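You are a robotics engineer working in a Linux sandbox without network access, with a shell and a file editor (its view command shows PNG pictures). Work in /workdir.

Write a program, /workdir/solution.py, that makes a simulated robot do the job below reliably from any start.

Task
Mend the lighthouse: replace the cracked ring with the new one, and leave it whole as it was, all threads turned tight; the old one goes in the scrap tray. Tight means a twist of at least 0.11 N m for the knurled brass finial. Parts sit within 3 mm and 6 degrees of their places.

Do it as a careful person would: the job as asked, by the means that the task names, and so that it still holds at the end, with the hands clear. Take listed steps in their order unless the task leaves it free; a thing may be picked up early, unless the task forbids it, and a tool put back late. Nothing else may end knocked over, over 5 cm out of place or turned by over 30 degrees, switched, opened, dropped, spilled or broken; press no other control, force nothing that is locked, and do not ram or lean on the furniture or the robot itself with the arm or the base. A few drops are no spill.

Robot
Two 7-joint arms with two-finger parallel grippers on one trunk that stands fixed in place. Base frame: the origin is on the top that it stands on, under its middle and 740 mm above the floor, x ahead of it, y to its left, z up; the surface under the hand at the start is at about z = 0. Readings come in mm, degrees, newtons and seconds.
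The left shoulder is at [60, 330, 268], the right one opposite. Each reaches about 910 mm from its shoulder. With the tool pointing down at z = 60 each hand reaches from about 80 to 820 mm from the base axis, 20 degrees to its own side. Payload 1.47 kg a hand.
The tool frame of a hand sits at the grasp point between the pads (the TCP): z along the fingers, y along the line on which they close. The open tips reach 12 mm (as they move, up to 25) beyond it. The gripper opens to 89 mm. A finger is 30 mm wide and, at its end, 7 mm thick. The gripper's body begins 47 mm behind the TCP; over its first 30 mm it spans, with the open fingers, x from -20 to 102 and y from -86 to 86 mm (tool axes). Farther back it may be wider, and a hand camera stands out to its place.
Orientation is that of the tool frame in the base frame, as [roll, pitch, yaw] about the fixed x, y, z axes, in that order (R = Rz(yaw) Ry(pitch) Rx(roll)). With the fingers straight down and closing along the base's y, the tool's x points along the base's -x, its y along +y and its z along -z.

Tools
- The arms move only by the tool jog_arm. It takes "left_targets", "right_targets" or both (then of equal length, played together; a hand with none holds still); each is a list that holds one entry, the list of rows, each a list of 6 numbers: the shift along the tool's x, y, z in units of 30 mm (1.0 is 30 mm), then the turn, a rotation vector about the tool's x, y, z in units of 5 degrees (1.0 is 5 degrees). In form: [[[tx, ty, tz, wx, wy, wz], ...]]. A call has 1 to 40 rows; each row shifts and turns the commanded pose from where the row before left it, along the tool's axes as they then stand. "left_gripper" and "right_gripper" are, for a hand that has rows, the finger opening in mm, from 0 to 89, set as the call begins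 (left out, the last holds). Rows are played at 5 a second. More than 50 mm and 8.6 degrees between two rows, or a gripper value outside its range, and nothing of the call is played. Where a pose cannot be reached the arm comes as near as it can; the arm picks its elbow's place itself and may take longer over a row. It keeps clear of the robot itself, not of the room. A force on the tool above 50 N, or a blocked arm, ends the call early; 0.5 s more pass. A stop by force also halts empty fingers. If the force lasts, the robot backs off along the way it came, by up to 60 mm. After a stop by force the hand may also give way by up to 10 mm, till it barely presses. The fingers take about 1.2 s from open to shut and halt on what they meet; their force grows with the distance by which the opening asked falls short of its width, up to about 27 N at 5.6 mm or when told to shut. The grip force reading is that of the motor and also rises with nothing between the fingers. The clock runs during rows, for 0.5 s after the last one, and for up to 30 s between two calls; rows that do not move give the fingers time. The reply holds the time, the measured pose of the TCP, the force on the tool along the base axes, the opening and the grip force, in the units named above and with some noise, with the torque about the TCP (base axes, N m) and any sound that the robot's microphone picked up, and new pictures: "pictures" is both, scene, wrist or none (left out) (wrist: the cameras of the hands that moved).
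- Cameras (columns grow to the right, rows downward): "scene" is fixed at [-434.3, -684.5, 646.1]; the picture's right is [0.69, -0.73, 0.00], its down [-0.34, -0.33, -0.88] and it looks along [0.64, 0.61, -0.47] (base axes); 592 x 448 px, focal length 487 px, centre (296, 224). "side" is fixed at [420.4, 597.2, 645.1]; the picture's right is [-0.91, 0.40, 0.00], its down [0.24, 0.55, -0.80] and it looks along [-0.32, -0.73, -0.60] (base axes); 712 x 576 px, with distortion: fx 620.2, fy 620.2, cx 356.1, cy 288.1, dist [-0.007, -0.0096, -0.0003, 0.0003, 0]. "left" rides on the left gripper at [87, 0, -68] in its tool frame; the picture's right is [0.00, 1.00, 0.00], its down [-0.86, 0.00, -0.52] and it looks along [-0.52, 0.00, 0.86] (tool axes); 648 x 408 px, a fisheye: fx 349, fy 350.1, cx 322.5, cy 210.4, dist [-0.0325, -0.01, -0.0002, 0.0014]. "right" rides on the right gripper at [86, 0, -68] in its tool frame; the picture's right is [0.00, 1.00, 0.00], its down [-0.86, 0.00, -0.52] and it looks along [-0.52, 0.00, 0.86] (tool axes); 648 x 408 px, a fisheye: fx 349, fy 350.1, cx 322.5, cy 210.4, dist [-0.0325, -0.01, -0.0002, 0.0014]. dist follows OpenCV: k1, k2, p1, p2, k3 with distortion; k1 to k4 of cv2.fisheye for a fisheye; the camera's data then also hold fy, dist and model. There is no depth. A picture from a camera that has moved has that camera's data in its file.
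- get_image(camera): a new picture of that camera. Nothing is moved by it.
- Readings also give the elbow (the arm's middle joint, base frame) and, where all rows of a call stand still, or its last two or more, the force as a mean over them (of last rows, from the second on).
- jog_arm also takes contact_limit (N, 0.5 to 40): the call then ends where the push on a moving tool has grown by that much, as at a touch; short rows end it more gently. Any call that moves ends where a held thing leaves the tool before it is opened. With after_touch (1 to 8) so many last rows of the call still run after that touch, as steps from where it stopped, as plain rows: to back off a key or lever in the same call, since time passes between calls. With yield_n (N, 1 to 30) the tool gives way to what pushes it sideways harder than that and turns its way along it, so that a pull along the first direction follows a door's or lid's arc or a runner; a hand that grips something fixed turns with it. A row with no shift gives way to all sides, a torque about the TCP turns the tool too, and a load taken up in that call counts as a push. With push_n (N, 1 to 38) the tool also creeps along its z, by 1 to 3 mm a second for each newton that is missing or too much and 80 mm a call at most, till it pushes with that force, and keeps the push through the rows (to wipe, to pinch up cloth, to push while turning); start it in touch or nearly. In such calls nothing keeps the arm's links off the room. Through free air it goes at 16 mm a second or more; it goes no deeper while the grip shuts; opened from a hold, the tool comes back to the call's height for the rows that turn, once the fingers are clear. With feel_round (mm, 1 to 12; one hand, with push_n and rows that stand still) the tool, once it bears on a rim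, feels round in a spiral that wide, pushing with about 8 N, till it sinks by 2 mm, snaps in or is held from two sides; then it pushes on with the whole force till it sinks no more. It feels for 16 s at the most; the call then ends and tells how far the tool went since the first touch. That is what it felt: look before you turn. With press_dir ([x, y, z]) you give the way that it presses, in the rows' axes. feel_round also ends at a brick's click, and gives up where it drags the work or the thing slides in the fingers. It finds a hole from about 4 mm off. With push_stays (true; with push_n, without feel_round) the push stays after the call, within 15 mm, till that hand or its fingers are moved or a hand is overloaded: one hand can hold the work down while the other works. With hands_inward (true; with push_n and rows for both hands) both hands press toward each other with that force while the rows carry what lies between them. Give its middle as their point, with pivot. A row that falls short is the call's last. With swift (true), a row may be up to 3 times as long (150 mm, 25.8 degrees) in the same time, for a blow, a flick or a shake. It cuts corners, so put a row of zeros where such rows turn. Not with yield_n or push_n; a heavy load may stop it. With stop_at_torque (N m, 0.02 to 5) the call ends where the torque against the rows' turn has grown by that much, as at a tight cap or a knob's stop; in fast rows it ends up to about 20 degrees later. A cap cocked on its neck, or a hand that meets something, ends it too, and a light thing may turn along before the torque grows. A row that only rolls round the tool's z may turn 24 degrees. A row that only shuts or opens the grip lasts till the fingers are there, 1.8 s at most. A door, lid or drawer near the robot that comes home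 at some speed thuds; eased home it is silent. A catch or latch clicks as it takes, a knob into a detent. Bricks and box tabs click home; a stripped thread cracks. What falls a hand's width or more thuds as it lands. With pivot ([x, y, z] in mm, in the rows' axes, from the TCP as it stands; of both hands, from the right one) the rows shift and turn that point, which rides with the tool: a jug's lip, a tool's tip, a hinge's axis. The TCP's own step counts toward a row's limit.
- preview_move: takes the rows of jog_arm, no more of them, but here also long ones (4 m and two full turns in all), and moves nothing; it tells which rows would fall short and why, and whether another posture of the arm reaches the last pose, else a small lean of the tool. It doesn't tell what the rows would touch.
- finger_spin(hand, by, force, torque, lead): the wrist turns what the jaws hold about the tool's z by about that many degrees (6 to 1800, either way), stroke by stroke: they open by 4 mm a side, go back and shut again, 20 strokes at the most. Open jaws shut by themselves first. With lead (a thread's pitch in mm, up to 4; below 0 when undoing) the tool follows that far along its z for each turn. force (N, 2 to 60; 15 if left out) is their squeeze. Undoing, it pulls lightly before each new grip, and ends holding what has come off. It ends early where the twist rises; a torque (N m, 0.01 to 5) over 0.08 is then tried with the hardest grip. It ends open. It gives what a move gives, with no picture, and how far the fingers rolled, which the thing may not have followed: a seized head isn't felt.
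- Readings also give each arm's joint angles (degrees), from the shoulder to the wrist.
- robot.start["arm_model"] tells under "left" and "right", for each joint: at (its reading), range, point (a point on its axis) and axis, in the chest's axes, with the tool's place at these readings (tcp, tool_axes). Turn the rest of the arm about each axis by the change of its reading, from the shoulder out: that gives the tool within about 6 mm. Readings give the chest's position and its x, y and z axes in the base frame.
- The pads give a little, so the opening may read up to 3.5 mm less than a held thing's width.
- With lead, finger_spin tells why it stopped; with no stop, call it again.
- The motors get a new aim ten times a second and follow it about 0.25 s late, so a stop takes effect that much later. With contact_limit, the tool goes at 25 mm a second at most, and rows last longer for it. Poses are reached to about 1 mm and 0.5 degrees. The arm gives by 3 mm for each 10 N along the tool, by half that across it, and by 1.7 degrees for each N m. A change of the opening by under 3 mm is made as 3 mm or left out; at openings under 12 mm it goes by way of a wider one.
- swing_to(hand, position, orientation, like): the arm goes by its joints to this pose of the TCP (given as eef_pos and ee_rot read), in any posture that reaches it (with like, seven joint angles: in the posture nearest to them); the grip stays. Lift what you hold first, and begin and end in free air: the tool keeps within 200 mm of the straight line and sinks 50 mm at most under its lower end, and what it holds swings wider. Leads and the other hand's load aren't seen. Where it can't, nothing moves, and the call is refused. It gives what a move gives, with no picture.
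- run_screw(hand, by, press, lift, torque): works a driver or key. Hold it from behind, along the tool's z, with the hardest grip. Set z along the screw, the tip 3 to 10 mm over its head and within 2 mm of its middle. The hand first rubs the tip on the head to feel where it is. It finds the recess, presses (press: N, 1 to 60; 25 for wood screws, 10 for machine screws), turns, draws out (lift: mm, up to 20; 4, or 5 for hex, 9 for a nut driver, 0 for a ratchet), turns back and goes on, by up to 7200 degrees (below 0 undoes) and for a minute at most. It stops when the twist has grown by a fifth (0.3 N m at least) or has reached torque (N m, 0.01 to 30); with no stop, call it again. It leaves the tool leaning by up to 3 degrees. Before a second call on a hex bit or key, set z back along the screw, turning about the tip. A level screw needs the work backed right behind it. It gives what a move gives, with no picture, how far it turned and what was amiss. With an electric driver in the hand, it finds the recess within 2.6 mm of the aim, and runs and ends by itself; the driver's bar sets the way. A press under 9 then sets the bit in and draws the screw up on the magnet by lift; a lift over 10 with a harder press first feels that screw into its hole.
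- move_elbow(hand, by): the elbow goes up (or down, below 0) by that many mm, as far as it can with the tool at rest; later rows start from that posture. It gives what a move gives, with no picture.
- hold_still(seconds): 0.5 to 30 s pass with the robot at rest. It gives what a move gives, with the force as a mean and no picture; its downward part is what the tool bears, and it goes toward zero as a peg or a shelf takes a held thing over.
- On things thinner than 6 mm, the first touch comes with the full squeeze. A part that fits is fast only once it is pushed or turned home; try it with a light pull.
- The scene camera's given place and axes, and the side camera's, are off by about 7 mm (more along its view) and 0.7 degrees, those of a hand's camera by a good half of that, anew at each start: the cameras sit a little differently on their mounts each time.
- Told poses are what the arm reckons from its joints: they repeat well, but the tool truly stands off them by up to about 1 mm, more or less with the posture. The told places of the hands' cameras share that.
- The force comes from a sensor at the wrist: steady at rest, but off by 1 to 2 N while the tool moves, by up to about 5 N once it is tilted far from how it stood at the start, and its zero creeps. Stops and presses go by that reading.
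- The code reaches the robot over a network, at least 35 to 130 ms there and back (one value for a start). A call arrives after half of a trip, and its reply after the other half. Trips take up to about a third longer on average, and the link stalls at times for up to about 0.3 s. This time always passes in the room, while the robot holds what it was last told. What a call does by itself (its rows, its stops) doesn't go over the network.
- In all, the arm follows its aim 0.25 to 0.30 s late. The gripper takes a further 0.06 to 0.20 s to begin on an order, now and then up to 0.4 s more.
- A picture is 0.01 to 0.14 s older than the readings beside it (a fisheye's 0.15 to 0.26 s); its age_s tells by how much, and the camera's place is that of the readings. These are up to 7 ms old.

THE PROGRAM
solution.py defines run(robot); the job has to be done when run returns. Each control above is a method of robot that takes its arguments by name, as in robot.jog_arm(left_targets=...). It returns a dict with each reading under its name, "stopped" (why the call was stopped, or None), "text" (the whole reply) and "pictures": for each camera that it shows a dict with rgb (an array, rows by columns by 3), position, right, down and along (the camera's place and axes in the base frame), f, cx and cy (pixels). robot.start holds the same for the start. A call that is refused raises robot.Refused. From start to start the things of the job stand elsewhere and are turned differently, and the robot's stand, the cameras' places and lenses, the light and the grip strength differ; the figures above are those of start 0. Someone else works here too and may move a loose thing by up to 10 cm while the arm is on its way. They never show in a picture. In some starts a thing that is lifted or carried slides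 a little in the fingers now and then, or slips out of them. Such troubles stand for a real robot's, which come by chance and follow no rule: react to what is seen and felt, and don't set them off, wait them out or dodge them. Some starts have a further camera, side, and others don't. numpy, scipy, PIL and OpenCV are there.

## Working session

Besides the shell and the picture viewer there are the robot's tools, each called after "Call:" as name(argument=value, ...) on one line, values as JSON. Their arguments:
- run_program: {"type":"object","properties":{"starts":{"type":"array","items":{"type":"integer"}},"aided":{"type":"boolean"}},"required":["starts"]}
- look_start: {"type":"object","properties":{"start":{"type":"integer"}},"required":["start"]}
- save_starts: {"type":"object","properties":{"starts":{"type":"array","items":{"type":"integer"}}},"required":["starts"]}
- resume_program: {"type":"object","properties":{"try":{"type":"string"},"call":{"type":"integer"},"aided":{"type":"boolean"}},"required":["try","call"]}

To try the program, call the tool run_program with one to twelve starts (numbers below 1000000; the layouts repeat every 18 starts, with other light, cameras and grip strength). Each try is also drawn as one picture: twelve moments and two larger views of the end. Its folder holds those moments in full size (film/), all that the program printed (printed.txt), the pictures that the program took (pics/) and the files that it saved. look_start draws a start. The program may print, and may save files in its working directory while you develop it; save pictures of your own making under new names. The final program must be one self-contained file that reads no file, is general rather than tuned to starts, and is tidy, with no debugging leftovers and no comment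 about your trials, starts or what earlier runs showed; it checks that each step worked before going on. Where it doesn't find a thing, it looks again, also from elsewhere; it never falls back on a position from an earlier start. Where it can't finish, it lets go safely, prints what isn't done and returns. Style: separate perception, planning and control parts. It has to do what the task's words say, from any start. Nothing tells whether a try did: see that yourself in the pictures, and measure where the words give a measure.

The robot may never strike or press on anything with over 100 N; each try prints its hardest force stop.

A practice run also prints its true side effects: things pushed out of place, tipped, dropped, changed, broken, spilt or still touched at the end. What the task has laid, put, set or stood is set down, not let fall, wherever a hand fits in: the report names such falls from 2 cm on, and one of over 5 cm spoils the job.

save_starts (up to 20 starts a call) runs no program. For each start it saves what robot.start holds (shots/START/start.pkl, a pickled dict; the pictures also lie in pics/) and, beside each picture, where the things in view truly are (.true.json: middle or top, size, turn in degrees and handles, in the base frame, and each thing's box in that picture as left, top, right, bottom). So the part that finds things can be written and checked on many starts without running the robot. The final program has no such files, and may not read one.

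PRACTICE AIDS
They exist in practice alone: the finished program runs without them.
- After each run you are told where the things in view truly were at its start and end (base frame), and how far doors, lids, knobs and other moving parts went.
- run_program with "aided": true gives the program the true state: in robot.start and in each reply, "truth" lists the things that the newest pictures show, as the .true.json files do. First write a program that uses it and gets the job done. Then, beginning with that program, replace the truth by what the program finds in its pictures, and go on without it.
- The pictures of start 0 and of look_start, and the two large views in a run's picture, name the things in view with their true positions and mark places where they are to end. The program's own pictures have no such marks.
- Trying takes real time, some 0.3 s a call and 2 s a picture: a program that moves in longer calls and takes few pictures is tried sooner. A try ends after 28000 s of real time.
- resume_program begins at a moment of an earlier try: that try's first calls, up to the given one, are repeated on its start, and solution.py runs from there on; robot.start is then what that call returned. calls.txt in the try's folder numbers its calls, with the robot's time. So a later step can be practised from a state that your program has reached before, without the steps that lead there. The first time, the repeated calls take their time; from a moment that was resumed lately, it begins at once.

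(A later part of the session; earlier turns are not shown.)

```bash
        return arm.bearing(place) + np.arange(-140, 141, step)

    @staticmethod
    def changing_to(arm):
        return (0 if arm.camera.calibrated else 1.5) + (0.5 if arm.resting else 0)

    def first_possible(self, visits, most=60):
        return next((visit for visit in visits[:most] if self.can_do(visit)), None)

    # ---- visits to choose from

    def sweeps(self, arm, place, hold, sense):
        """Visits to the top of the rod in which the hand rolls as far as it may."""
        visits = [make_visit(arm, place, 'rod', hold, az, sense * sweep)
                  for sweep in (180, 140, 100, 60) for az in self.azimuths(arm, place)]
        return self.priced(visits, 40, [self.scene.rock], lambda visit: (180 - abs(visit.sweep)) / 50)

    def picks(self, arm, part):
        place, hold = self.scene.place_of(part), Hold.usual(part.kind)
        if part is self.scene.finial and part.where == 'rod':
            return self.sweeps(arm, place, hold, +1)
        visits = [make_visit(arm, place, part.where, hold, az) for az in self.azimuths(arm, place)]
        below = {'rod': self.scene.rock, 'tray': self.scene.tray}.get(part.where)
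        return self.priced(visits, part.kind.width + part.kind.spare, [part, below])

    def puts(self, arm, part, where, hold):
        """Visits that put a part on the rod or in the tray, whichever way round it comes to lie."""
        scene = self.scene
        if part is scene.finial:
            return self.sweeps(arm, scene.seat(part), hold, -1)
        place = scene.seat(part) if where == 'rod' else at(scene.tray.place, TRAY_FLOOR)
        visits = [make_visit(arm, place, where, hold, az) for az in self.azimuths(arm, place)]
        return self.priced(visits, part.kind.width + 12, [part, scene.rock if where == 'rod' else scene.tray])

    def fitting(self, puts, part, where, twist):
        """Those of the puts that leave the part the right way round; twist is its yaw less the hand's."""
        if where != 'rod' or part is self.scene.finial:
            return puts
        return [put for put in puts if abs(wrap(put.goal.az + twist, part.kind.period)) <= 5]

    def parking(self, arm, part, hold, onward=None):
        """Visits that stand a part on bare table near the lighthouse, within reach of an onward arm too."""
        scene = self.scene
        spots = np.round(scene.rock.place) + square(320, 20.0)
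        room = read_plan(scene.room(), spots)
        apart = np.min([block.level_distance(spots) for block in scene.blocks([part])], 0)
        cost = np.linalg.norm(spots - scene.rock.place, axis=1) / 120 + 3 * ramp(apart, 115, 55) \
            + 3 * ramp(room, 150, 60) + 3 * ramp(spots[:, 0], 190, 90)
        for user in filter(None, (arm, onward)):
            cost += ((np.linalg.norm(spots - user.shoulder, axis=1) - 380) / 200) ** 2
        cost[(room < 55) | (apart < 55) | (read_plan(band_mean(scene.table.bare, 0, 45), spots) < 0.97)] = np.inf
        best = [k for k in np.argsort(cost)[:10] if cost[k] < np.inf]
        visits = [replace(make_visit(arm, spots[k], 'table', hold, az), cost=cost[k])
                  for k in best for az in self.azimuths(arm, spots[k], 20)]
        return self.priced(visits, part.kind.width + 16, [part], lambda visit: visit.cost)

    # ---- choices

    def pick(self, part, where):
        """How to take a part so that the same hand can put it there; failing that, how to take it at all."""
        whole, halves, verdicts = [], [], {}
        for arm in self.arms:
            picks = self.picks(arm, part)
            halves += picks
            puts = [] if where == 'table' else self.puts(arm, part, where, Hold.usual(part.kind))
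            whole += [(pick.cost + put.cost + self.changing_to(arm), pick, put) for pick in picks
                      for put in self.fitting(puts, part, where, part.yaw - pick.goal.az)]

        def possible(visit):
            if id(visit) not in verdicts and len(verdicts) < 120:
                verdicts[id(visit)] = self.can_do(visit)
            return verdicts.get(id(visit), False)

        for _, pick, put in sorted(whole, key=lambda option: option[0]):
            if verdicts.get(id(put), True) and possible(pick) and possible(put):
                return pick
        halves = [pick for pick in halves if verdicts.get(id(pick), True)]
        pick = self.first_possible(sorted(halves, key=lambda pick: pick.cost + self.changing_to(pick.arm)))
        if pick is None:
            raise Trouble(f'no hand can get at the {part.name}')
        return pick

    def put(self, arm, part, where):
        """How to put the held part on the rod or in the tray, or None."""
        twist = part.yaw - arm.taken_at
        puts = self.fitting(self.puts(arm, part, where, arm.hold), part, where, twist)
        if where == 'rod' and part is not self.scene.finial:
            puts = [make_visit(arm, put.place, where, arm.hold,
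                               put.goal.az - wrap(put.goal.az + twist, part.kind.period)) for put in puts]
        return self.first_possible(puts)

    def park(self, arm, part, hand_over=False):
        onward = next(other for other in self.arms if other is not arm) if hand_over else None
        visit = self.first_possible(self.parking(arm, part, arm.hold, onward))
        if visit is None:
            raise Trouble(f'there is no spot to set the {part.name} down')
        return visit

    def sweep(self, arms, sense):
        """How one of these arms rolls its hand round the finial's place."""
        place, hold = self.scene.seat(self.scene.finial), Hold.usual(FINIAL)
        visits = [visit for arm in arms for visit in self.sweeps(arm, place, hold, sense)]
        visit = self.first_possible(sorted(visits, key=lambda visit: visit.cost + self.changing_to(visit.arm)), 120)
        if visit is None:
            raise Trouble('no hand can turn above the lighthouse')
        return visit

    def lookout(self, arms, place, z, aside=0.0, unlike=()):
        """A stance from which the camera looks down at a place, from another side than those listed."""
        stances = [(arm, Stance(at(place, z) + aside * heading(az), az))
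                   for arm in arms for az in self.azimuths(arm, place, 20)
                   if all(abs(wrap(az - other)) > 35 for other in unlike)]
        visits = self.priced([Visit(arm, place, stance, stance) for arm, stance in stances], 89, (),
                             lambda visit: self.changing_to(visit.arm) / 2)
        return self.first_possible(visits, 20)

    def route(self, arm, goal):
        """Stances that lead over everything to the goal, at the lowest height that is clear."""
        start = arm.stance
        cloud = hand_points(arm.opening)
        if arm.part:
            origin, frame = arm.hold.pose(np.zeros(3), np.eye(3))
            cloud = np.vstack([cloud, origin + arm.part.shape.body()[::6] @ frame.T])
        blocks, room = self.scene.blocks(), self.scene.room()
        for level in (0, LOW_WAY, HIGH_WAY):
            z = max(level, start.point[2], goal.point[2])
            stances = [start.at_height(z), goal.at_height(z)]
            points = np.vstack([s.point + cloud @ s.frame.T for s in way(arm.shoulder, stances, 25, 15)])
            below = points[points[:, 2] < z + 20]
            if min(block.distance(points).min() for block in blocks) > 12 and read_plan(room, below).min() > 25:
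                break
        return stances + [goal]
E
cat > src/e_arm.py <<'E'
# ======================================================================================
# Control: one arm
# ======================================================================================

STILL = [0.0] * 6
SIDE_STIFFNESS, PUSH_STIFFNESS = 6.7, 3.4     # of the arm, N per mm


class Arm:
    """Moves one arm, and keeps its readings and what it holds."""

    def __init__(self, robot, side):
        self.robot, self.side, self.shoulder = robot, side, SHOULDERS[side]
        self.reply = robot.start
        self.camera = Camera(robot.start['pictures'][side], self.origin, self.frame)
        self.resting = False
        self.part = self.hold = None
        self.taken_at = 0.0   # the hand's azimuth when it took the part
        self.way_out = None   # the stance to back off to, while the hand is in among things
        self.free_force = self._read('contact_force')

    # ---- readings

    def _read(self, name):
        return np.array(self.reply[f'{self.side}_{name}'], float)

    @property
    def origin(self):
        return self._read('eef_pos')

    @property
    def frame(self):
        return Rotation.from_euler('xyz', self._read('ee_rot'), degrees=True).as_matrix()

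    @property
    def opening(self):
        return float(self._read('opening'))

    @property
    def push(self):
        """The force on the tool, less what it read in free air."""
        return self._read('contact_force') - self.free_force

    @property
    def twist(self):
        """The torque that resists screwing down."""
        return float(self._read('ft_torque')[2])

    def bearing(self, point):
        return float(azimuth(point - self.shoulder))

    @property
    def stance(self):
        frame = self.frame
        az = azimuth(np.cross(UP, frame[:, 1]))
        about = self.bearing(self.origin) + self._read('joint angles')[6] * np.sign(self.shoulder[1])
        tilt = np.degrees(np.arctan2(-frame[:, 2] @ heading(az), -frame[2, 2]))
        return Stance(self.origin, about + wrap(az - about), tilt)

    def grips(self, kind):
        return abs(self.opening - kind.width) < 4.5 and self._read('finger_force') > 8

    # ---- moves

    def _rows(self, stances):
        rows, origin, frame = [], self.origin, self.frame
        for stance in stances:
            turn = Rotation.from_matrix(frame.T @ stance.frame).as_rotvec(degrees=True)
            rows.append(np.r_[(stance.point - origin) @ frame / 30, turn / 5].tolist())
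            origin, frame = stance.point, stance.frame
        return rows

    def _play(self, rows, opening=None, **stops):
        """Play rows; tells whether they were stopped."""
        if opening is not None:
            stops[f'{self.side}_gripper'] = float(np.clip(opening, 0, 89))
        self.reply = self.robot.jog_arm(**{f'{self.side}_targets': [rows]}, **stops)
        self.resting = False
        if self.part and not self.grips(self.part.kind):
            part, self.part = self.part, None
            part.where, part.place = 'lost', at(self.origin, 0)
            raise Trouble(f'the {part.name} has left the fingers')
        return bool(self.reply['stopped'])

    def reaches(self, stances):
        rows = self._rows(way(self.shoulder, [self.stance] + stances, 90, 30))
        reply = self.robot.preview_move(**{f'{self.side}_targets': [rows[:40]]})
        return 'fall short' not in reply['text']

    def _follow(self, stances, step, opening=None, **stops):
        """Move through stances; tells whether a stop ended the move."""
        steps = way(self.shoulder, [self.stance] + stances, step, 7.5)
        for k in range(0, len(steps), 38):
            if self._play(self._rows(steps[k:k + 38]) + [STILL] * 2 * (k + 38 >= len(steps)), opening, **stops):
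                return True
        miss = Rotation.from_matrix(self.frame.T @ stances[-1].frame).magnitude()
        if np.linalg.norm(self.origin - stances[-1].point) > 6 or np.degrees(miss) > 4:
            raise Trouble(f'the {self.side} arm fell short')
        return False

    def go(self, stances, opening=None):
        """Move through free air."""
        if self._follow(stances, 30 if self.part else 40, opening):
            raise Trouble(f'the {self.side} arm was stopped on its way')

    def feel(self, goal, step=5.0, limit=5.0):
        """Move slowly toward a stance; tells whether the tool touched something."""
        return self._follow([goal], step, contact_limit=limit)

    def trim(self, goal, within=0.35):
        """Make up for the small error with which the arm lands."""
        for _ in range(3):
            if np.linalg.norm(self.origin - goal.point) > within:
                self.go([goal])

    def relieve(self, keep=0.5):
        """Give way to the push on the tool, but for a light press downward."""
        for _ in range(2):
            self.wait()
            push = self.push
            shift = at(push / SIDE_STIFFNESS, max(push[2] - keep, 0) / PUSH_STIFFNESS)
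            if np.linalg.norm(shift) < 0.25:
                break
            self._play([np.r_[np.clip(shift, -4, 4) @ self.frame / 30, 0, 0, 0].tolist()])

    def slide(self, z, step):
        """Move straight up or down along the rod, giving way where it rubs; tells whether z was reached."""
        last = np.inf
        for _ in range(10):
            if not self.feel(self.stance.at_height(z), step, 3.5):
                return True
            here = self.origin[2]
            self.relieve()
            if abs(here - last) < 1.0:
                break
            last, step = here, min(step, 2.0)
        return False

    def roll(self, angle, lead=0.0, step=20.0, **stops):
        """Turn the hand about its own axis by this much azimuth, rising by lead for each turn."""
        count = int(np.ceil(abs(angle) / step))
        row = [0, 0, -lead * angle / 360 / count / 30, 0, 0, -angle / count / 5]
        return self._play([row] * count + [STILL] * 2, **stops)

    def set_fingers(self, opening):
        self._play([STILL] * 3, opening)

    def wait(self, seconds=0.5):
        self.reply = self.robot.hold_still(seconds=seconds)

    def look(self):
        """A picture with the arm at rest in free air."""
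        self.wait()
        self.free_force = self._read('contact_force')
        rgb = self.robot.get_image(camera=self.side)['pictures'][self.side]['rgb']
        return View(np.asarray(rgb), self.camera, self.origin, self.frame, self.opening)
E
cat > src/f_job.py <<'E'
# ======================================================================================
# Control: the job
# ======================================================================================

SEEN, SURE = 0.35, 0.55       # agreements: enough where a thing is expected, and where it is not
ATTEMPTS = 8                  # for each step


class Job:
    """Does the steps in their order. Each step looks, acts and checks, and can be taken up again."""

    def __init__(self, robot):
        self.robot = robot
        self.arms = [Arm(robot, side) for side in SHOULDERS]
        self.scene = Scene()
        self.planner = Planner(self.scene, self.arms, self.can_do)
        self.window_yaw = None    # of the cracked ring as it sat
        self.tight = False

    def do(self):
        scene = self.scene
        self.attempt(self.survey)
        for part in reversed(scene.upper):
            self.attempt(self.bring, part, 'table')
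        self.attempt(self.bring, scene.old, 'tray')
        for part in [scene.new] + scene.upper:
            self.attempt(self.bring, part, 'rod')
        self.attempt(self.tighten)
        self.attempt(self.check_scrap)

    def attempt(self, step, *arguments):
        for _ in range(ATTEMPTS):
            try:
                return step(*arguments)
            except Trouble as trouble:
                print(f'Trying again: {trouble}.')
                self.back_off()
        raise Trouble('a step failed too often')

    def unfinished(self):
        scene = self.scene
        wanted = [(scene.old, 'tray', 'in the scrap tray')] \
            + [(part, 'rod', 'on the lighthouse') for part in [scene.new] + scene.upper]
        return [f'the {part.name} is not {words}' for part, where, words in wanted if part.where != where] \
            + ([] if self.tight else ['the finial has not been tightened'])

    # ---- moving about

    def rest(self, arm):
        if not arm.resting:
            goal = Stance(arm.shoulder + at((340, 0.1 * arm.shoulder[1]), REST_HEIGHT), 0.0)
            arm.go(self.planner.route(arm, goal))
            arm.resting = True

    def make_way_for(self, arm):
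        for other in self.arms:
            if other is not arm:
                self.rest(other)

    def can_do(self, visit):
        self.make_way_for(visit.arm)
        return visit.arm.reaches(self.planner.route(visit.arm, visit.ready) + visit.stances()[1:])

    def travel(self, visit, opening=None):
        self.make_way_for(visit.arm)
        self.planner.failed.append(visit)
        visit.arm.go(self.planner.route(visit.arm, visit.ready), opening)
        self.planner.failed.pop()

    def back_off(self):
        """Bring a hand that is in among things back to free air; it lets go of what it has not taken."""
        for arm in self.arms:
            if arm.way_out is not None:
                if arm.part is None:
                    arm.set_fingers(max(arm.opening + 12, 36))
                self.come_out(arm)

    def come_out(self, arm):
        way_out, arm.way_out = arm.way_out, None
        if gap(way_out.point, arm.origin) < 5 and arm.part:
            arm.relieve()
            if not arm.slide(way_out.point[2], 5.0):
                raise Trouble(f'the {arm.part.name} does not come free')
        else:
            arm.go([replace(arm.stance, point=way_out.point)])

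    # ---- looking

    def look(self, arm):
        """A new picture; the hold of a held part is read from it, and the part is then left out."""
        view = arm.look()
        if arm.part:
            hold, score = fit_held(view, arm.part.shape, arm.hold)
            if score > SEEN:
                arm.hold = hold
            view.hide(arm.part.shape, *arm.hold.pose(view.origin, view.frame))
        elif arm.origin[2] > 150:
            self.scene.table.add(view)
        return view

    def locate(self, view, thing, reach=16.0):
        """Renew the place of a thing from a picture that should show it; returns how far it has moved."""
        seen = fit_upright(view, thing.shape, thing.place, reach)
        moved = gap(seen.place, thing.place)
        if seen.score < (SEEN if moved < 5 else SURE):
            thing.where = 'lost'
            raise Trouble(f'the {thing.name} is not where it was')
        thing.place = seen.place
        if thing is self.scene.tray:
            thing.yaw = seen.yaw
        return moved

    def find(self, thing, views=()):
        """Look from one place after another till two pictures from different sides agree on the thing."""
        around = [] if thing.place is None else [thing.place + 70 * heading(a) for a in (0, 120, 240)]
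        spots = around + [at((300, y), 0) for y in (0, 260, -260, 520, -520)]
        views, hints = list(views), []
        taken = self.scene.blocks([thing] + ([] if thing.kind is None else [self.scene.tray]))
        for _ in range(16):
            while spots and not views:
                visit = self.planner.lookout(self.arms, spots.pop(0), HIGH_WAY)
                if visit:
                    self.travel(visit, None if visit.arm.part else 89)
                    views.append(self.look(visit.arm))
            if not views:
                break
            view = views.pop(0)
            for seen in search(view, thing.shape):
                if seen.score < SURE or min(block.distance(seen.place + 10 * UP) for block in taken) < 10:
                    continue
                if any(gap(seen.place, place) < 35 and gap(view.position, eye) > 60 for place, eye in hints):
                    thing.where, thing.place = 'table', seen.place
                    thing.yaw = seen.yaw if thing.kind is None else thing.yaw
                    return
                hints.append((seen.place, view.position))
                spots.insert(0, seen.place + 60 * unit(at(seen.place - view.position, 0)))
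        raise Trouble(f'the {thing.name} is nowhere to be seen')

    def survey(self):
        """Bring both hands to rest and find the lighthouse, the tray and the new ring."""
        scene = self.scene
        leftward = sum(arm.origin[1] for arm in self.arms) > 0
        for arm in self.arms if leftward else self.arms[::-1]:
            self.rest(arm)
        views = [self.look(arm) for arm in self.arms]
        for thing in (scene.rock, scene.tray, scene.new):
            if thing.where == 'lost':
                self.find(thing, views)
        visit = self.planner.lookout(self.arms, scene.rock.place, HIGH_WAY)
        if visit:
            self.travel(visit)
            self.locate(self.look(visit.arm), scene.rock, 30)

    def calibrate(self, arm):
        """Find how the hand's camera sits on its mount, from four pictures of the lighthouse."""
        visit = self.planner.sweep([arm], +1)
        first = visit.ready.at_height(200)
        stances = [replace(first, az=first.az + visit.sweep / 2).at_height(310)] \
            + [replace(first, az=first.az + share * visit.sweep) for share in (0, 1, 0.5)]
        views = []
        for stance in stances:
            self.travel(replace(visit, ready=stance), 89)
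            views.append(self.look(arm))
        stack = [part.kind for part in self.scene.stack()]
        self.scene.rock.where = 'lost'
        self.scene.rock.place = calibrate(views, self.scene.rock.place, stack[-2:] if FINIAL in stack else stack[-1:])
        self.scene.rock.where = 'table'

    def read_windows(self, ring):
        """The yaw of a ring's windows, from as many sides as it takes to be sure."""
        votes, sides = np.zeros(90), []
        arms = [arm for arm in self.arms if arm.camera.calibrated]
        for _ in range(4):
            place = self.scene.place_of(ring)
            visit = self.planner.lookout(arms, place, 185 if ring.where == 'rod' else 130, 35, sides)
            if visit is None:
                break
            self.travel(visit, 89)
            view = self.look(visit.arm)
            self.locate(view, self.scene.rock if ring.where == 'rod' else ring)
            votes += window_votes(view, self.scene.place_of(ring))
            sides.append(visit.goal.az)
            if window_yaw(votes) is not None:
                return window_yaw(votes)
        print(f'The windows of the {ring.name} could not be made out.')
        return 0.0

    # ---- taking and putting

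    def bring(self, part, where):
        """Get a part onto the table, into the tray or onto the rod, from wherever it is."""
        scene = self.scene
        for _ in range(6):
            if part.where == where:
                return
            arm = next((arm for arm in self.arms if arm.part is part), None)
            lost = [thing for thing in (scene.rock, scene.tray, part) if thing.where == 'lost']
            if lost:
                self.find(lost[0])
            elif arm is None:
                self.fetch(part, where)
            else:
                visit = None if where == 'table' else self.planner.put(arm, part, where)
                if visit is None:
                    self.set_down(self.planner.park(arm, part, hand_over=where != 'table'), 'table')
                elif where == 'tray':
                    self.set_down(visit, where)
                else:
                    self.thread_on(visit)
        if part.where != where:
            raise Trouble(f'the {part.name} has not got to its place')

    def fetch(self, part, where):
        scene = self.scene
        if part is scene.old and self.window_yaw is None:
            self.window_yaw = self.read_windows(part)
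        if part is scene.new:
            part.yaw = self.read_windows(part) - self.window_yaw
        visit = self.planner.pick(part, where)
        if not visit.arm.camera.calibrated:
            self.calibrate(visit.arm)
        self.take(visit, part)

    def sight(self, view, part):
        """Where a part that is about to be taken stands."""
        if part.where != 'rod':
            self.locate(view, part)
            return part.place
        self.locate(view, self.scene.rock)
        return self.scene.seat(part)

    def take(self, visit, part):
        """Go down round a part, grip it and lift it clear."""
        arm, kind, usual = visit.arm, part.kind, Hold.usual(part.kind)
        self.travel(visit, kind.width + kind.spare)
        place = self.sight(self.look(arm), part)
        if gap(place, visit.place) > 25:
            raise Trouble(f'the {part.name} has been moved')
        visit = make_visit(arm, place, part.where, usual, visit.goal.az, visit.sweep)
        arm.trim(visit.ready, 1.5)
        arm.way_out = visit.ready
        self.go_in(visit)
        if part.where != 'rod':
            self.locate(self.look(arm), part, 8)
            place = part.place
        arm.trim(usual.stance(place, visit.goal.az))
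        offset = (place - arm.origin) @ arm.frame * [1, 0, 1]
        if visit.sweep:
            self.unscrew(visit)
            offset = usual.offset
        else:
            arm.set_fingers(0)
            if not arm.grips(kind):
                raise Trouble(f'the fingers missed the {part.name}')
        arm.part, arm.hold, arm.taken_at = part, Hold(offset, usual.tilt), arm.stance.az
        part.where = 'hand'
        self.come_out(arm)

    def go_in(self, visit):
        if visit.arm.feel(visit.goal) and visit.arm.origin[2] > visit.goal.point[2] + 2.5:
            self.planner.failed.append(visit)
            raise Trouble('the hand touched something on its way down')

    def let_go(self, arm, where, wider=14.0):
        """Open the fingers, note how the part now stands and come out."""
        part, arm.part = arm.part, None
        part.where, part.yaw = where, part.yaw + arm.stance.az - arm.taken_at
        part.place = arm.hold.pose(arm.origin, arm.frame)[0]
        arm.set_fingers(part.kind.width + wider)
        self.come_out(arm)

    def set_down(self, visit, where):
        """Stand the held part on the table or in the tray."""
        arm, part, scene, place = visit.arm, visit.arm.part, self.scene, visit.place
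        self.travel(visit)
        view = self.look(arm)
        if where == 'tray':
            if self.locate(view, scene.tray, 24) > 30:
                raise Trouble('the tray has been moved')
            place = at(scene.tray.place, TRAY_FLOOR)
        elif shows_something(view, place, 50):
            scene.shunned.append(Block(place, 30, 30))
            raise Trouble('the spot on the table is taken')
        visit = make_visit(arm, place, where, arm.hold, visit.goal.az)
        arm.trim(visit.ready, 1.5)
        arm.way_out = visit.ready
        self.go_in(replace(visit, goal=visit.goal.shifted(9 * UP)))
        if not arm.feel(visit.goal.shifted(-8 * UP), 1.2, 2.5):
            raise Trouble(f'the {part.name} met nothing to stand on')
        arm.relieve()
        self.let_go(arm, where, 11 if where == 'tray' else 16)
        part.place = at(part.place, place[2])
        self.locate(self.look(arm), part)

    def thread_on(self, visit):
        """Lower the held part over the rod onto its seat; the finial is screwed down."""
        arm, part, scene = visit.arm, visit.arm.part, self.scene
        self.travel(visit)
        for nudge in [np.zeros(3)] * 2 + list(circle(2.0, n=6)):
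            if not nudge.any():
                self.aim(arm, part, visit.goal.az)
            above = arm.hold.stance(at(scene.rock.place + nudge, ROD_TOP + 5), visit.goal.az)
            arm.way_out = above.shifted(19 * UP)
            arm.trim(above)
            arm.slide(above.point[2] - 17, 1.2)
            depth = ROD_TOP - arm.hold.pose(arm.origin, arm.frame)[0][2]
            if depth > (1.5 if visit.sweep else 8):
                break
            self.come_out(arm)
        else:
            raise Trouble(f'the {part.name} does not go onto the rod')
        if visit.sweep:
            self.screw_down(visit)
            return
        seated = arm.hold.stance(scene.seat(part), visit.goal.az).point[2]
        if not (arm.slide(seated + 7, 5.0) and not arm.slide(seated - 6, 1.2) and arm.origin[2] < seated + 4):
            raise Trouble(f'the {part.name} does not come down on its seat')
        self.let_go(arm, 'rod', part.kind.spare)
        self.check_seated(self.look(arm), part)

    def aim(self, arm, part, az):
        """Hover over the rod till a picture shows the held part upright above it."""
        for _ in range(3):
            self.locate(self.look(arm), self.scene.rock)
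            ready = make_visit(arm, self.scene.seat(part), 'rod', arm.hold, az).ready
            if gap(ready.point, arm.origin) < 4 and abs(ready.tilt - arm.stance.tilt) < 3:
                return
            arm.go([ready])

    def check_seated(self, view, part):
        self.locate(view, self.scene.rock)
        seen = fit_upright(view, part.shape, self.scene.seat(part), 6)
        if seen.score < 0.25 or gap(seen.place, self.scene.rock.place) > 3:
            print(f'The {part.name} does not look seated.')

    def check_scrap(self):
        """See that the cracked ring lies in the tray."""
        scene = self.scene
        self.bring(scene.old, 'tray')

    # ---- the finial

    def regrip(self, arm, az, z):
        """Open, roll the hand back to az and grip the finial, whose underside is at z."""
        goal = Hold.usual(FINIAL).stance(at(self.scene.rock.place, z), az)
        if arm.opening < FINIAL.width + 8:
            arm.set_fingers(FINIAL.width + 13)
        if abs(az - arm.stance.az) > 3:
            arm.roll(az - arm.stance.az)
        arm.trim(goal, 0.5)
        arm.set_fingers(0)
        if not arm.grips(FINIAL):
            raise Trouble('the fingers missed the finial')

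    def unscrew(self, visit):
        """Undo the finial stroke by stroke, till it follows a light pull."""
        arm, turns = visit.arm, 0.0
        while turns < 12:
            self.regrip(arm, visit.goal.az, FINIAL.seat + min(turns * THREAD_PITCH, 6))
            arm.roll(visit.sweep, THREAD_PITCH)
            turns += (arm.stance.az - visit.goal.az) / 360
            gripping = arm.stance
            before = arm.push[2]
            arm.go([gripping.shifted(2 * UP)])
            if arm.push[2] > -1.3 and before - arm.push[2] < 2.5:
                if not arm.feel(gripping.shifted(8 * UP), 1.0, 2.5):
                    return
            arm.go([gripping])
        raise Trouble('the finial does not come off')

    def screw_down(self, visit):
        """Run the finial, which the hand has put on the rod, down its thread till it bears."""
        arm, finial, turns = visit.arm, self.scene.finial, 0.0
        arm.part, finial.where = None, 'rod'
        while turns < 10:
            bears = arm.roll(visit.sweep, THREAD_PITCH, stop_at_torque=0.06)
            turns += (visit.goal.az - arm.stance.az) / 360
            if bears:
                arm.set_fingers(FINIAL.width + 13)
                self.come_out(arm)
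                return
            self.regrip(arm, visit.goal.az, FINIAL.seat + max(5.5 - turns * THREAD_PITCH, 0))
        raise Trouble('the finial does not come down on the roof')

    def tighten(self):
        """Turn the finial on in small steps till the twist is well over what is asked."""
        visit = self.planner.sweep([arm for arm in self.arms if arm.camera.calibrated], -1)
        arm = visit.arm
        self.travel(visit, FINIAL.width + 13)
        self.locate(self.look(arm), self.scene.rock)
        zero = arm.twist
        visit = make_visit(arm, self.scene.seat(self.scene.finial), 'rod', Hold.usual(FINIAL), visit.goal.az,
                           visit.sweep)
        arm.way_out = visit.ready
        self.go_in(visit)
        self.regrip(arm, visit.goal.az, FINIAL.seat - 2)
        twists = []
        for _ in range(int(abs(visit.sweep) / 6)):
            arm.roll(-6, THREAD_PITCH)
            arm.wait()
            twists.append(arm.twist - zero)
            if len(twists) > 11:
                break
        print(np.round(twists, 3))
        arm.set_fingers(FINIAL.width + 13)
        self.come_out(arm)
        self.tight = max(twists) > TIGHT

    def wind_up(self):
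        """Set down whatever a hand still holds and bring both hands clear."""
        for arm in self.arms:
            try:
                self.back_off()
                if arm.part:
                    self.attempt(self.bring, arm.part, 'table')
                self.rest(arm)
            except (Trouble, self.robot.Refused) as trouble:
                print(f'The {arm.side} hand could not be brought to rest: {trouble}.')


def run(robot):
    job = Job(robot)
    try:
        job.do()
    except (Trouble, robot.Refused) as trouble:
        print(f'Giving up: {trouble}.')
    job.wind_up()
    missing = job.unfinished()
    print('Not done: ' + '; '.join(missing) + '.' if missing else 'The lighthouse is mended.')
E
cat > dev/log.py <<'E'


# ---------------- dev logging ----------------
import pickle, sys, time, traceback
_L = open('log.txt', 'w', buffering=1); _S = {'n': 0, 'truth': {}, 'job': None}
np.set_printoptions(suppress=True, precision=1, linewidth=200)
_TN = {'red': ('new ring', 'cracked ring'), 'dark': ('railed gallery',), 'green': ('lighthouse roof',), 'blue': ('lighthouse rock',), 'grey': ('mayak scrap',)}
def _log(*a): print(*a, file=_L)
def _who(k=2): return '<'.join(f.name for f in traceback.extract_stack()[::-1][k:k + 4] if not f.name.startswith('_') and f.name not in ('attempt', 'do', 'run'))
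def _true(shape, near):
    names = _TN.get(shape.colour) or (('lighthouse lantern',) if shape.framed else ('knurled brass finial',))
    out = []
    for n in names:
        t = _S['truth'].get(n)
        if t:
            p = np.array(t.get('centre', t.get('top')), float)
            p[2] = 0 if shape.colour in ('blue', 'grey') else p[2] - shape.height / 2
            out.append((np.linalg.norm(p - near), p, t))
    return min(out, key=lambda o: o[0])[1:] if out else (None, None)
class _Robot:
    def __init__(s, r): s._r = r; s.start = r.start; s.Refused = r.Refused; s.n = 0
    def __getattr__(s, name):
        f = getattr(s._r, name)
        def call(**k):
            r = f(**k); s.n += 1
            if name == 'get_image':
                _S['truth'] = {t['name']: t for t in r.get('truth') or []}; _S['pic'] = r['pictures'][k['camera']]
            elif name == 'preview_move':
                if 'fall short' in r['text']: _log(s.n, '  preview no:', r['text'].replace('\n', ' ')[:150])
            elif name != 'hold_still' or 'look' not in _who():
                h = 'left' if 'left_targets' in k else 'right' if 'right_targets' in k else _S.get('h'); _S['h'] = h
                extra = [l for l in r['text'].split('\n') if not l.startswith(('left', 'right', 'chest', 't:', 'truth'))]
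                _log(s.n, r['t'], h[0], _who(), r[h + '_eef_pos'], r[h + '_ee_rot'], 'F', r[h + '_contact_force'], 'T', r[h + '_ft_torque'][2], 'op', r[h + '_opening'], r[h + '_finger_force'], 'J7', r[h + '_joint angles'][6], (r['stopped'] or '')[:70], *[e[:110] for e in extra if 'sound' in e or 'hear' in e or 'micro' in e])
            return r
        return call
_look0 = Arm.look
def _look(self):
    v = _look0(self); c = self.camera
    pic = dict(_S['pic']); pic['rgb'] = cv2.imencode('.png', v.rgb)[1]
    pickle.dump(dict(pic=pic, pose=(v.origin, v.told_frame), opening=self.opening, truth=list(_S['truth'].values()), tag=_who(), side=self.side, cam=(c.place, c.axes, c.lean, c.tint), part=self.part and self.part.name, hold=self.part and (self.hold.offset, self.hold.tilt)), open(f"shot_{_S['n']:03d}.pkl", 'wb'))
    _log('PIC', _S['n'], _who()); _S['n'] += 1
    return v
Arm.look = _look
_fu0, _fh0, _wy0 = fit_upright, fit_held, window_yaw
def fit_upright(view, shape, near, *a, **k):
    s = _fu0(view, shape, near, *a, **k)
    if sys._getframe(1).f_code.co_name != 'search' or s.score > 0.5:
        p, t = _true(shape, s.place)
        _log('   fit', shape.colour, s.place, f'{s.score:.2f} moved {gap(s.place, near):.1f}', '' if p is None else f"err {s.place - p} tilt {t.get('tilt')} yaw {t.get('yaw')}")
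    return s
def fit_held(view, shape, last):
    h, s = _fh0(view, shape, last)
    o = h.pose(view.origin, view.frame)[0]; p, t = _true(shape, o)
    _log('   held', shape.colour, h.offset, f'{h.tilt:.1f} score {s:.2f} change', h.offset - last.offset, '' if p is None else f"err {(o - p) @ view.frame} tilt {t.get('tilt')} yaw {t.get('yaw')}")
    return h, s
def window_yaw(votes):
    y = _wy0(votes); _log('   windows', y, votes.max().round(3), votes[abs(wrap(np.arange(90) - np.argmax(votes), 90)) > 15].max().round(3)); return y
_run0, _print0 = run, print
def print(*a, **k):
    _print0(*a, **k)
    if 'file' not in k: _print0('PRINT', *a, file=_L)
def run(robot):
    t = time.time(); r = _Robot(robot)
    try: _run0(r)
    finally: print('calls', r.n, 'pics', _S['n'], 'real', round(time.time() - t))
E
cat > build.sh <<'E'
#!/bin/bash
cd /workdir
python3 - "$@" <<'P'
import glob,sys
s='\n\n\n'.join(open(f).read().strip('\n') for f in sorted(glob.glob('src/[a-z]_*.py')))+'\n'
for extra in sys.argv[1:]: s+=open(f'dev/{extra}.py').read()
open('solution.py','w').write(s)
compile(s,'solution.py','exec')
print(len(s.split('\n')),'lines')
P
E
chmod +x build.sh; ./build.sh log; cd dev; python3 - <<'E'
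from q import *
import numpy as np
from scipy.spatial.transform import Rotation as Rot
R=Rot.from_euler('xyz',[180,0,40],degrees=True).as_matrix()@Rot.from_euler('y',27,degrees=True).as_matrix()
print(abs(R-hand_frame(40,-27)).max(), azimuth(np.cross(UP,R[:,1])), np.degrees(np.arctan2(-R[:, 2] @ heading(40.), -R[2, 2])))
E
python3 q3.py
```

```text
1564 lines
2.220446049250313e-16 40.0 -27.0
roof_held      [ 0.26  0.07 23.68] 0.2 0.64 err [ 0.06  0.38 -0.22] 0.06
roof_up        [ 0.18 -0.01 23.71] 0.3 0.67 err [ 0.16 -0.28  0.11] 0.07
roof_up2       [ 0.08 -0.03 23.8 ] 0.3 0.62 err [ 0.12 -0.08  0.3 ] 0.07
lantern_held   [-0.97  0.   39.38] -0.2 0.79 err [-0.96 -0.02  0.08] 0.07
lantern_up     [-0.32  0.04 38.87] 0.1 0.8 err [ 0.39 -0.51  0.07] 0.07
lantern_up2    [-0.4  -0.   38.95] 0.1 0.8 err [-0.36  0.13  0.15] 0.08
gallery_held   [-0.25  0.05 25.13] 0.0 0.75 err [-0.58 -0.5   0.73] 0.06
gallery_up     [-0.13  0.04 25.02] 0.1 0.82 err [-0.37 -0.46  0.32] 0.06
gallery_up2    [-0.    0.06 24.91] 0.5 0.79 err [-0.98 -0.18  0.71] 0.06
tilt_held      [-5.45 -0.08 27.39] -26.7 0.77 err [ 0.13 -0.69  0.2 ] 0.06
old_up         [-5.48 -0.1  27.38] -26.6 0.85 err [-0.55 -0.46 -0.41] 0.07
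old_up         [-5.42 -0.1  27.36] -26.6 0.85 err [-0.04 -0.28  0.25] 0.07
old_tray       [-5.43 -0.09 27.31] -26.7 0.85 err [ 0.41 -0.29 -0.49] 0.06
new_held       [-5.94 -0.   27.34] -26.7 0.74 err [-0.54 -0.1  -0.31] 0.06
new_up         [-6.03 -0.   27.42] -26.8 0.79 err [-0.73  0.14  0.3 ] 0.06
new_in         [-6.03 -0.02 27.43] -26.9 0.84 err [-0.48 -0.67 -0.15] 0.06
new_in         [-5.99 -0.01 27.43] -26.3 0.84 err [-0.33 -0.94  0.45] 0.06
gallery_held   [ 0.14  0.02 24.59] 0.3 0.83 err [-1.01 -0.32  0.18] 0.05
lantern_held   [-0.26  0.02 38.59] 0.3 0.8 err [-0.24 -0.7  -0.61] 0.08
roof_held      [-0.42 -0.   23.81] 0.2 0.64 err [ 0.14 -0.37 -0.19] 0.06
finial_held    [ 0.69  0.04 28.44] -0.2 0.71 err [-0.01 -0.66  0.04] 0.05
```

Call:
run_program(starts=[3], aided=true)

```text
start 3: the program ran to its end; ended at 779 s after 479 calls; force stops 0; side effects: none; picture: runs/014_start3/film.png
truly, at the start (base frame, mm): new ring middle [198.0, 76.0, 15.0], turned -116.0 degrees; railed gallery middle [240.0, -50.0, 92.0], turned -90.0 degrees; lighthouse lantern middle [240.0, -50.0, 103.0], turned -90.0 degrees; lighthouse roof middle [240.0, -50.0, 127.0], turned -90.0 degrees; knurled brass finial middle [240.0, -50.0, 148.0], turned -90.0 degrees; cracked ring middle [240.0, -50.0, 67.0], turned -90.0 degrees; mayak scrap top [194.0, 274.0, 4.0], turned -105.0 degrees; leaflet middle [468.0, -180.0, 133.0], turned -99.0 degrees; lighthouse rock middle [240.0, -50.0, 73.0], turned -90.0 degrees; scrap tray middle [194.0, 274.0, 13.0], turned -105.0 degrees; glue bottle middle [645.0, 350.0, 60.0], turned -90.0 degrees
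truly, at the end (base frame, mm): new ring middle [240.0, -51.0, 67.0], turned 0.0 degrees; railed gallery middle [239.0, -50.0, 92.0], turned -89.0 degrees; lighthouse lantern middle [239.0, -50.0, 103.0], turned -90.0 degrees; lighthouse roof middle [240.0, -50.0, 127.0], turned -94.0 degrees; knurled brass finial middle [240.0, -50.0, 153.0], turned -103.0 degrees; cracked ring middle [194.0, 273.0, 19.0], turned -136.0 degrees; mayak scrap top [194.0, 274.0, 4.0], turned -105.0 degrees; leaflet middle [468.0, -180.0, 133.0], turned -99.0 degrees; glue bottle middle [645.0, 350.0, 60.0], turned -90.0 degrees; paint pot middle [635.0, 450.0, 26.0], turned -60.0 degrees
Trying again: the hand touched something on its way down.
Trying again: the hand touched something on its way down.
Trying again: the roof is not where it was.
[-0.  0.  0. -0. -0.  0. -0.  0. -0. -0.  0. -0.]
Not done: the finial has not been tightened.
calls 479 pics 49 real 1026
```

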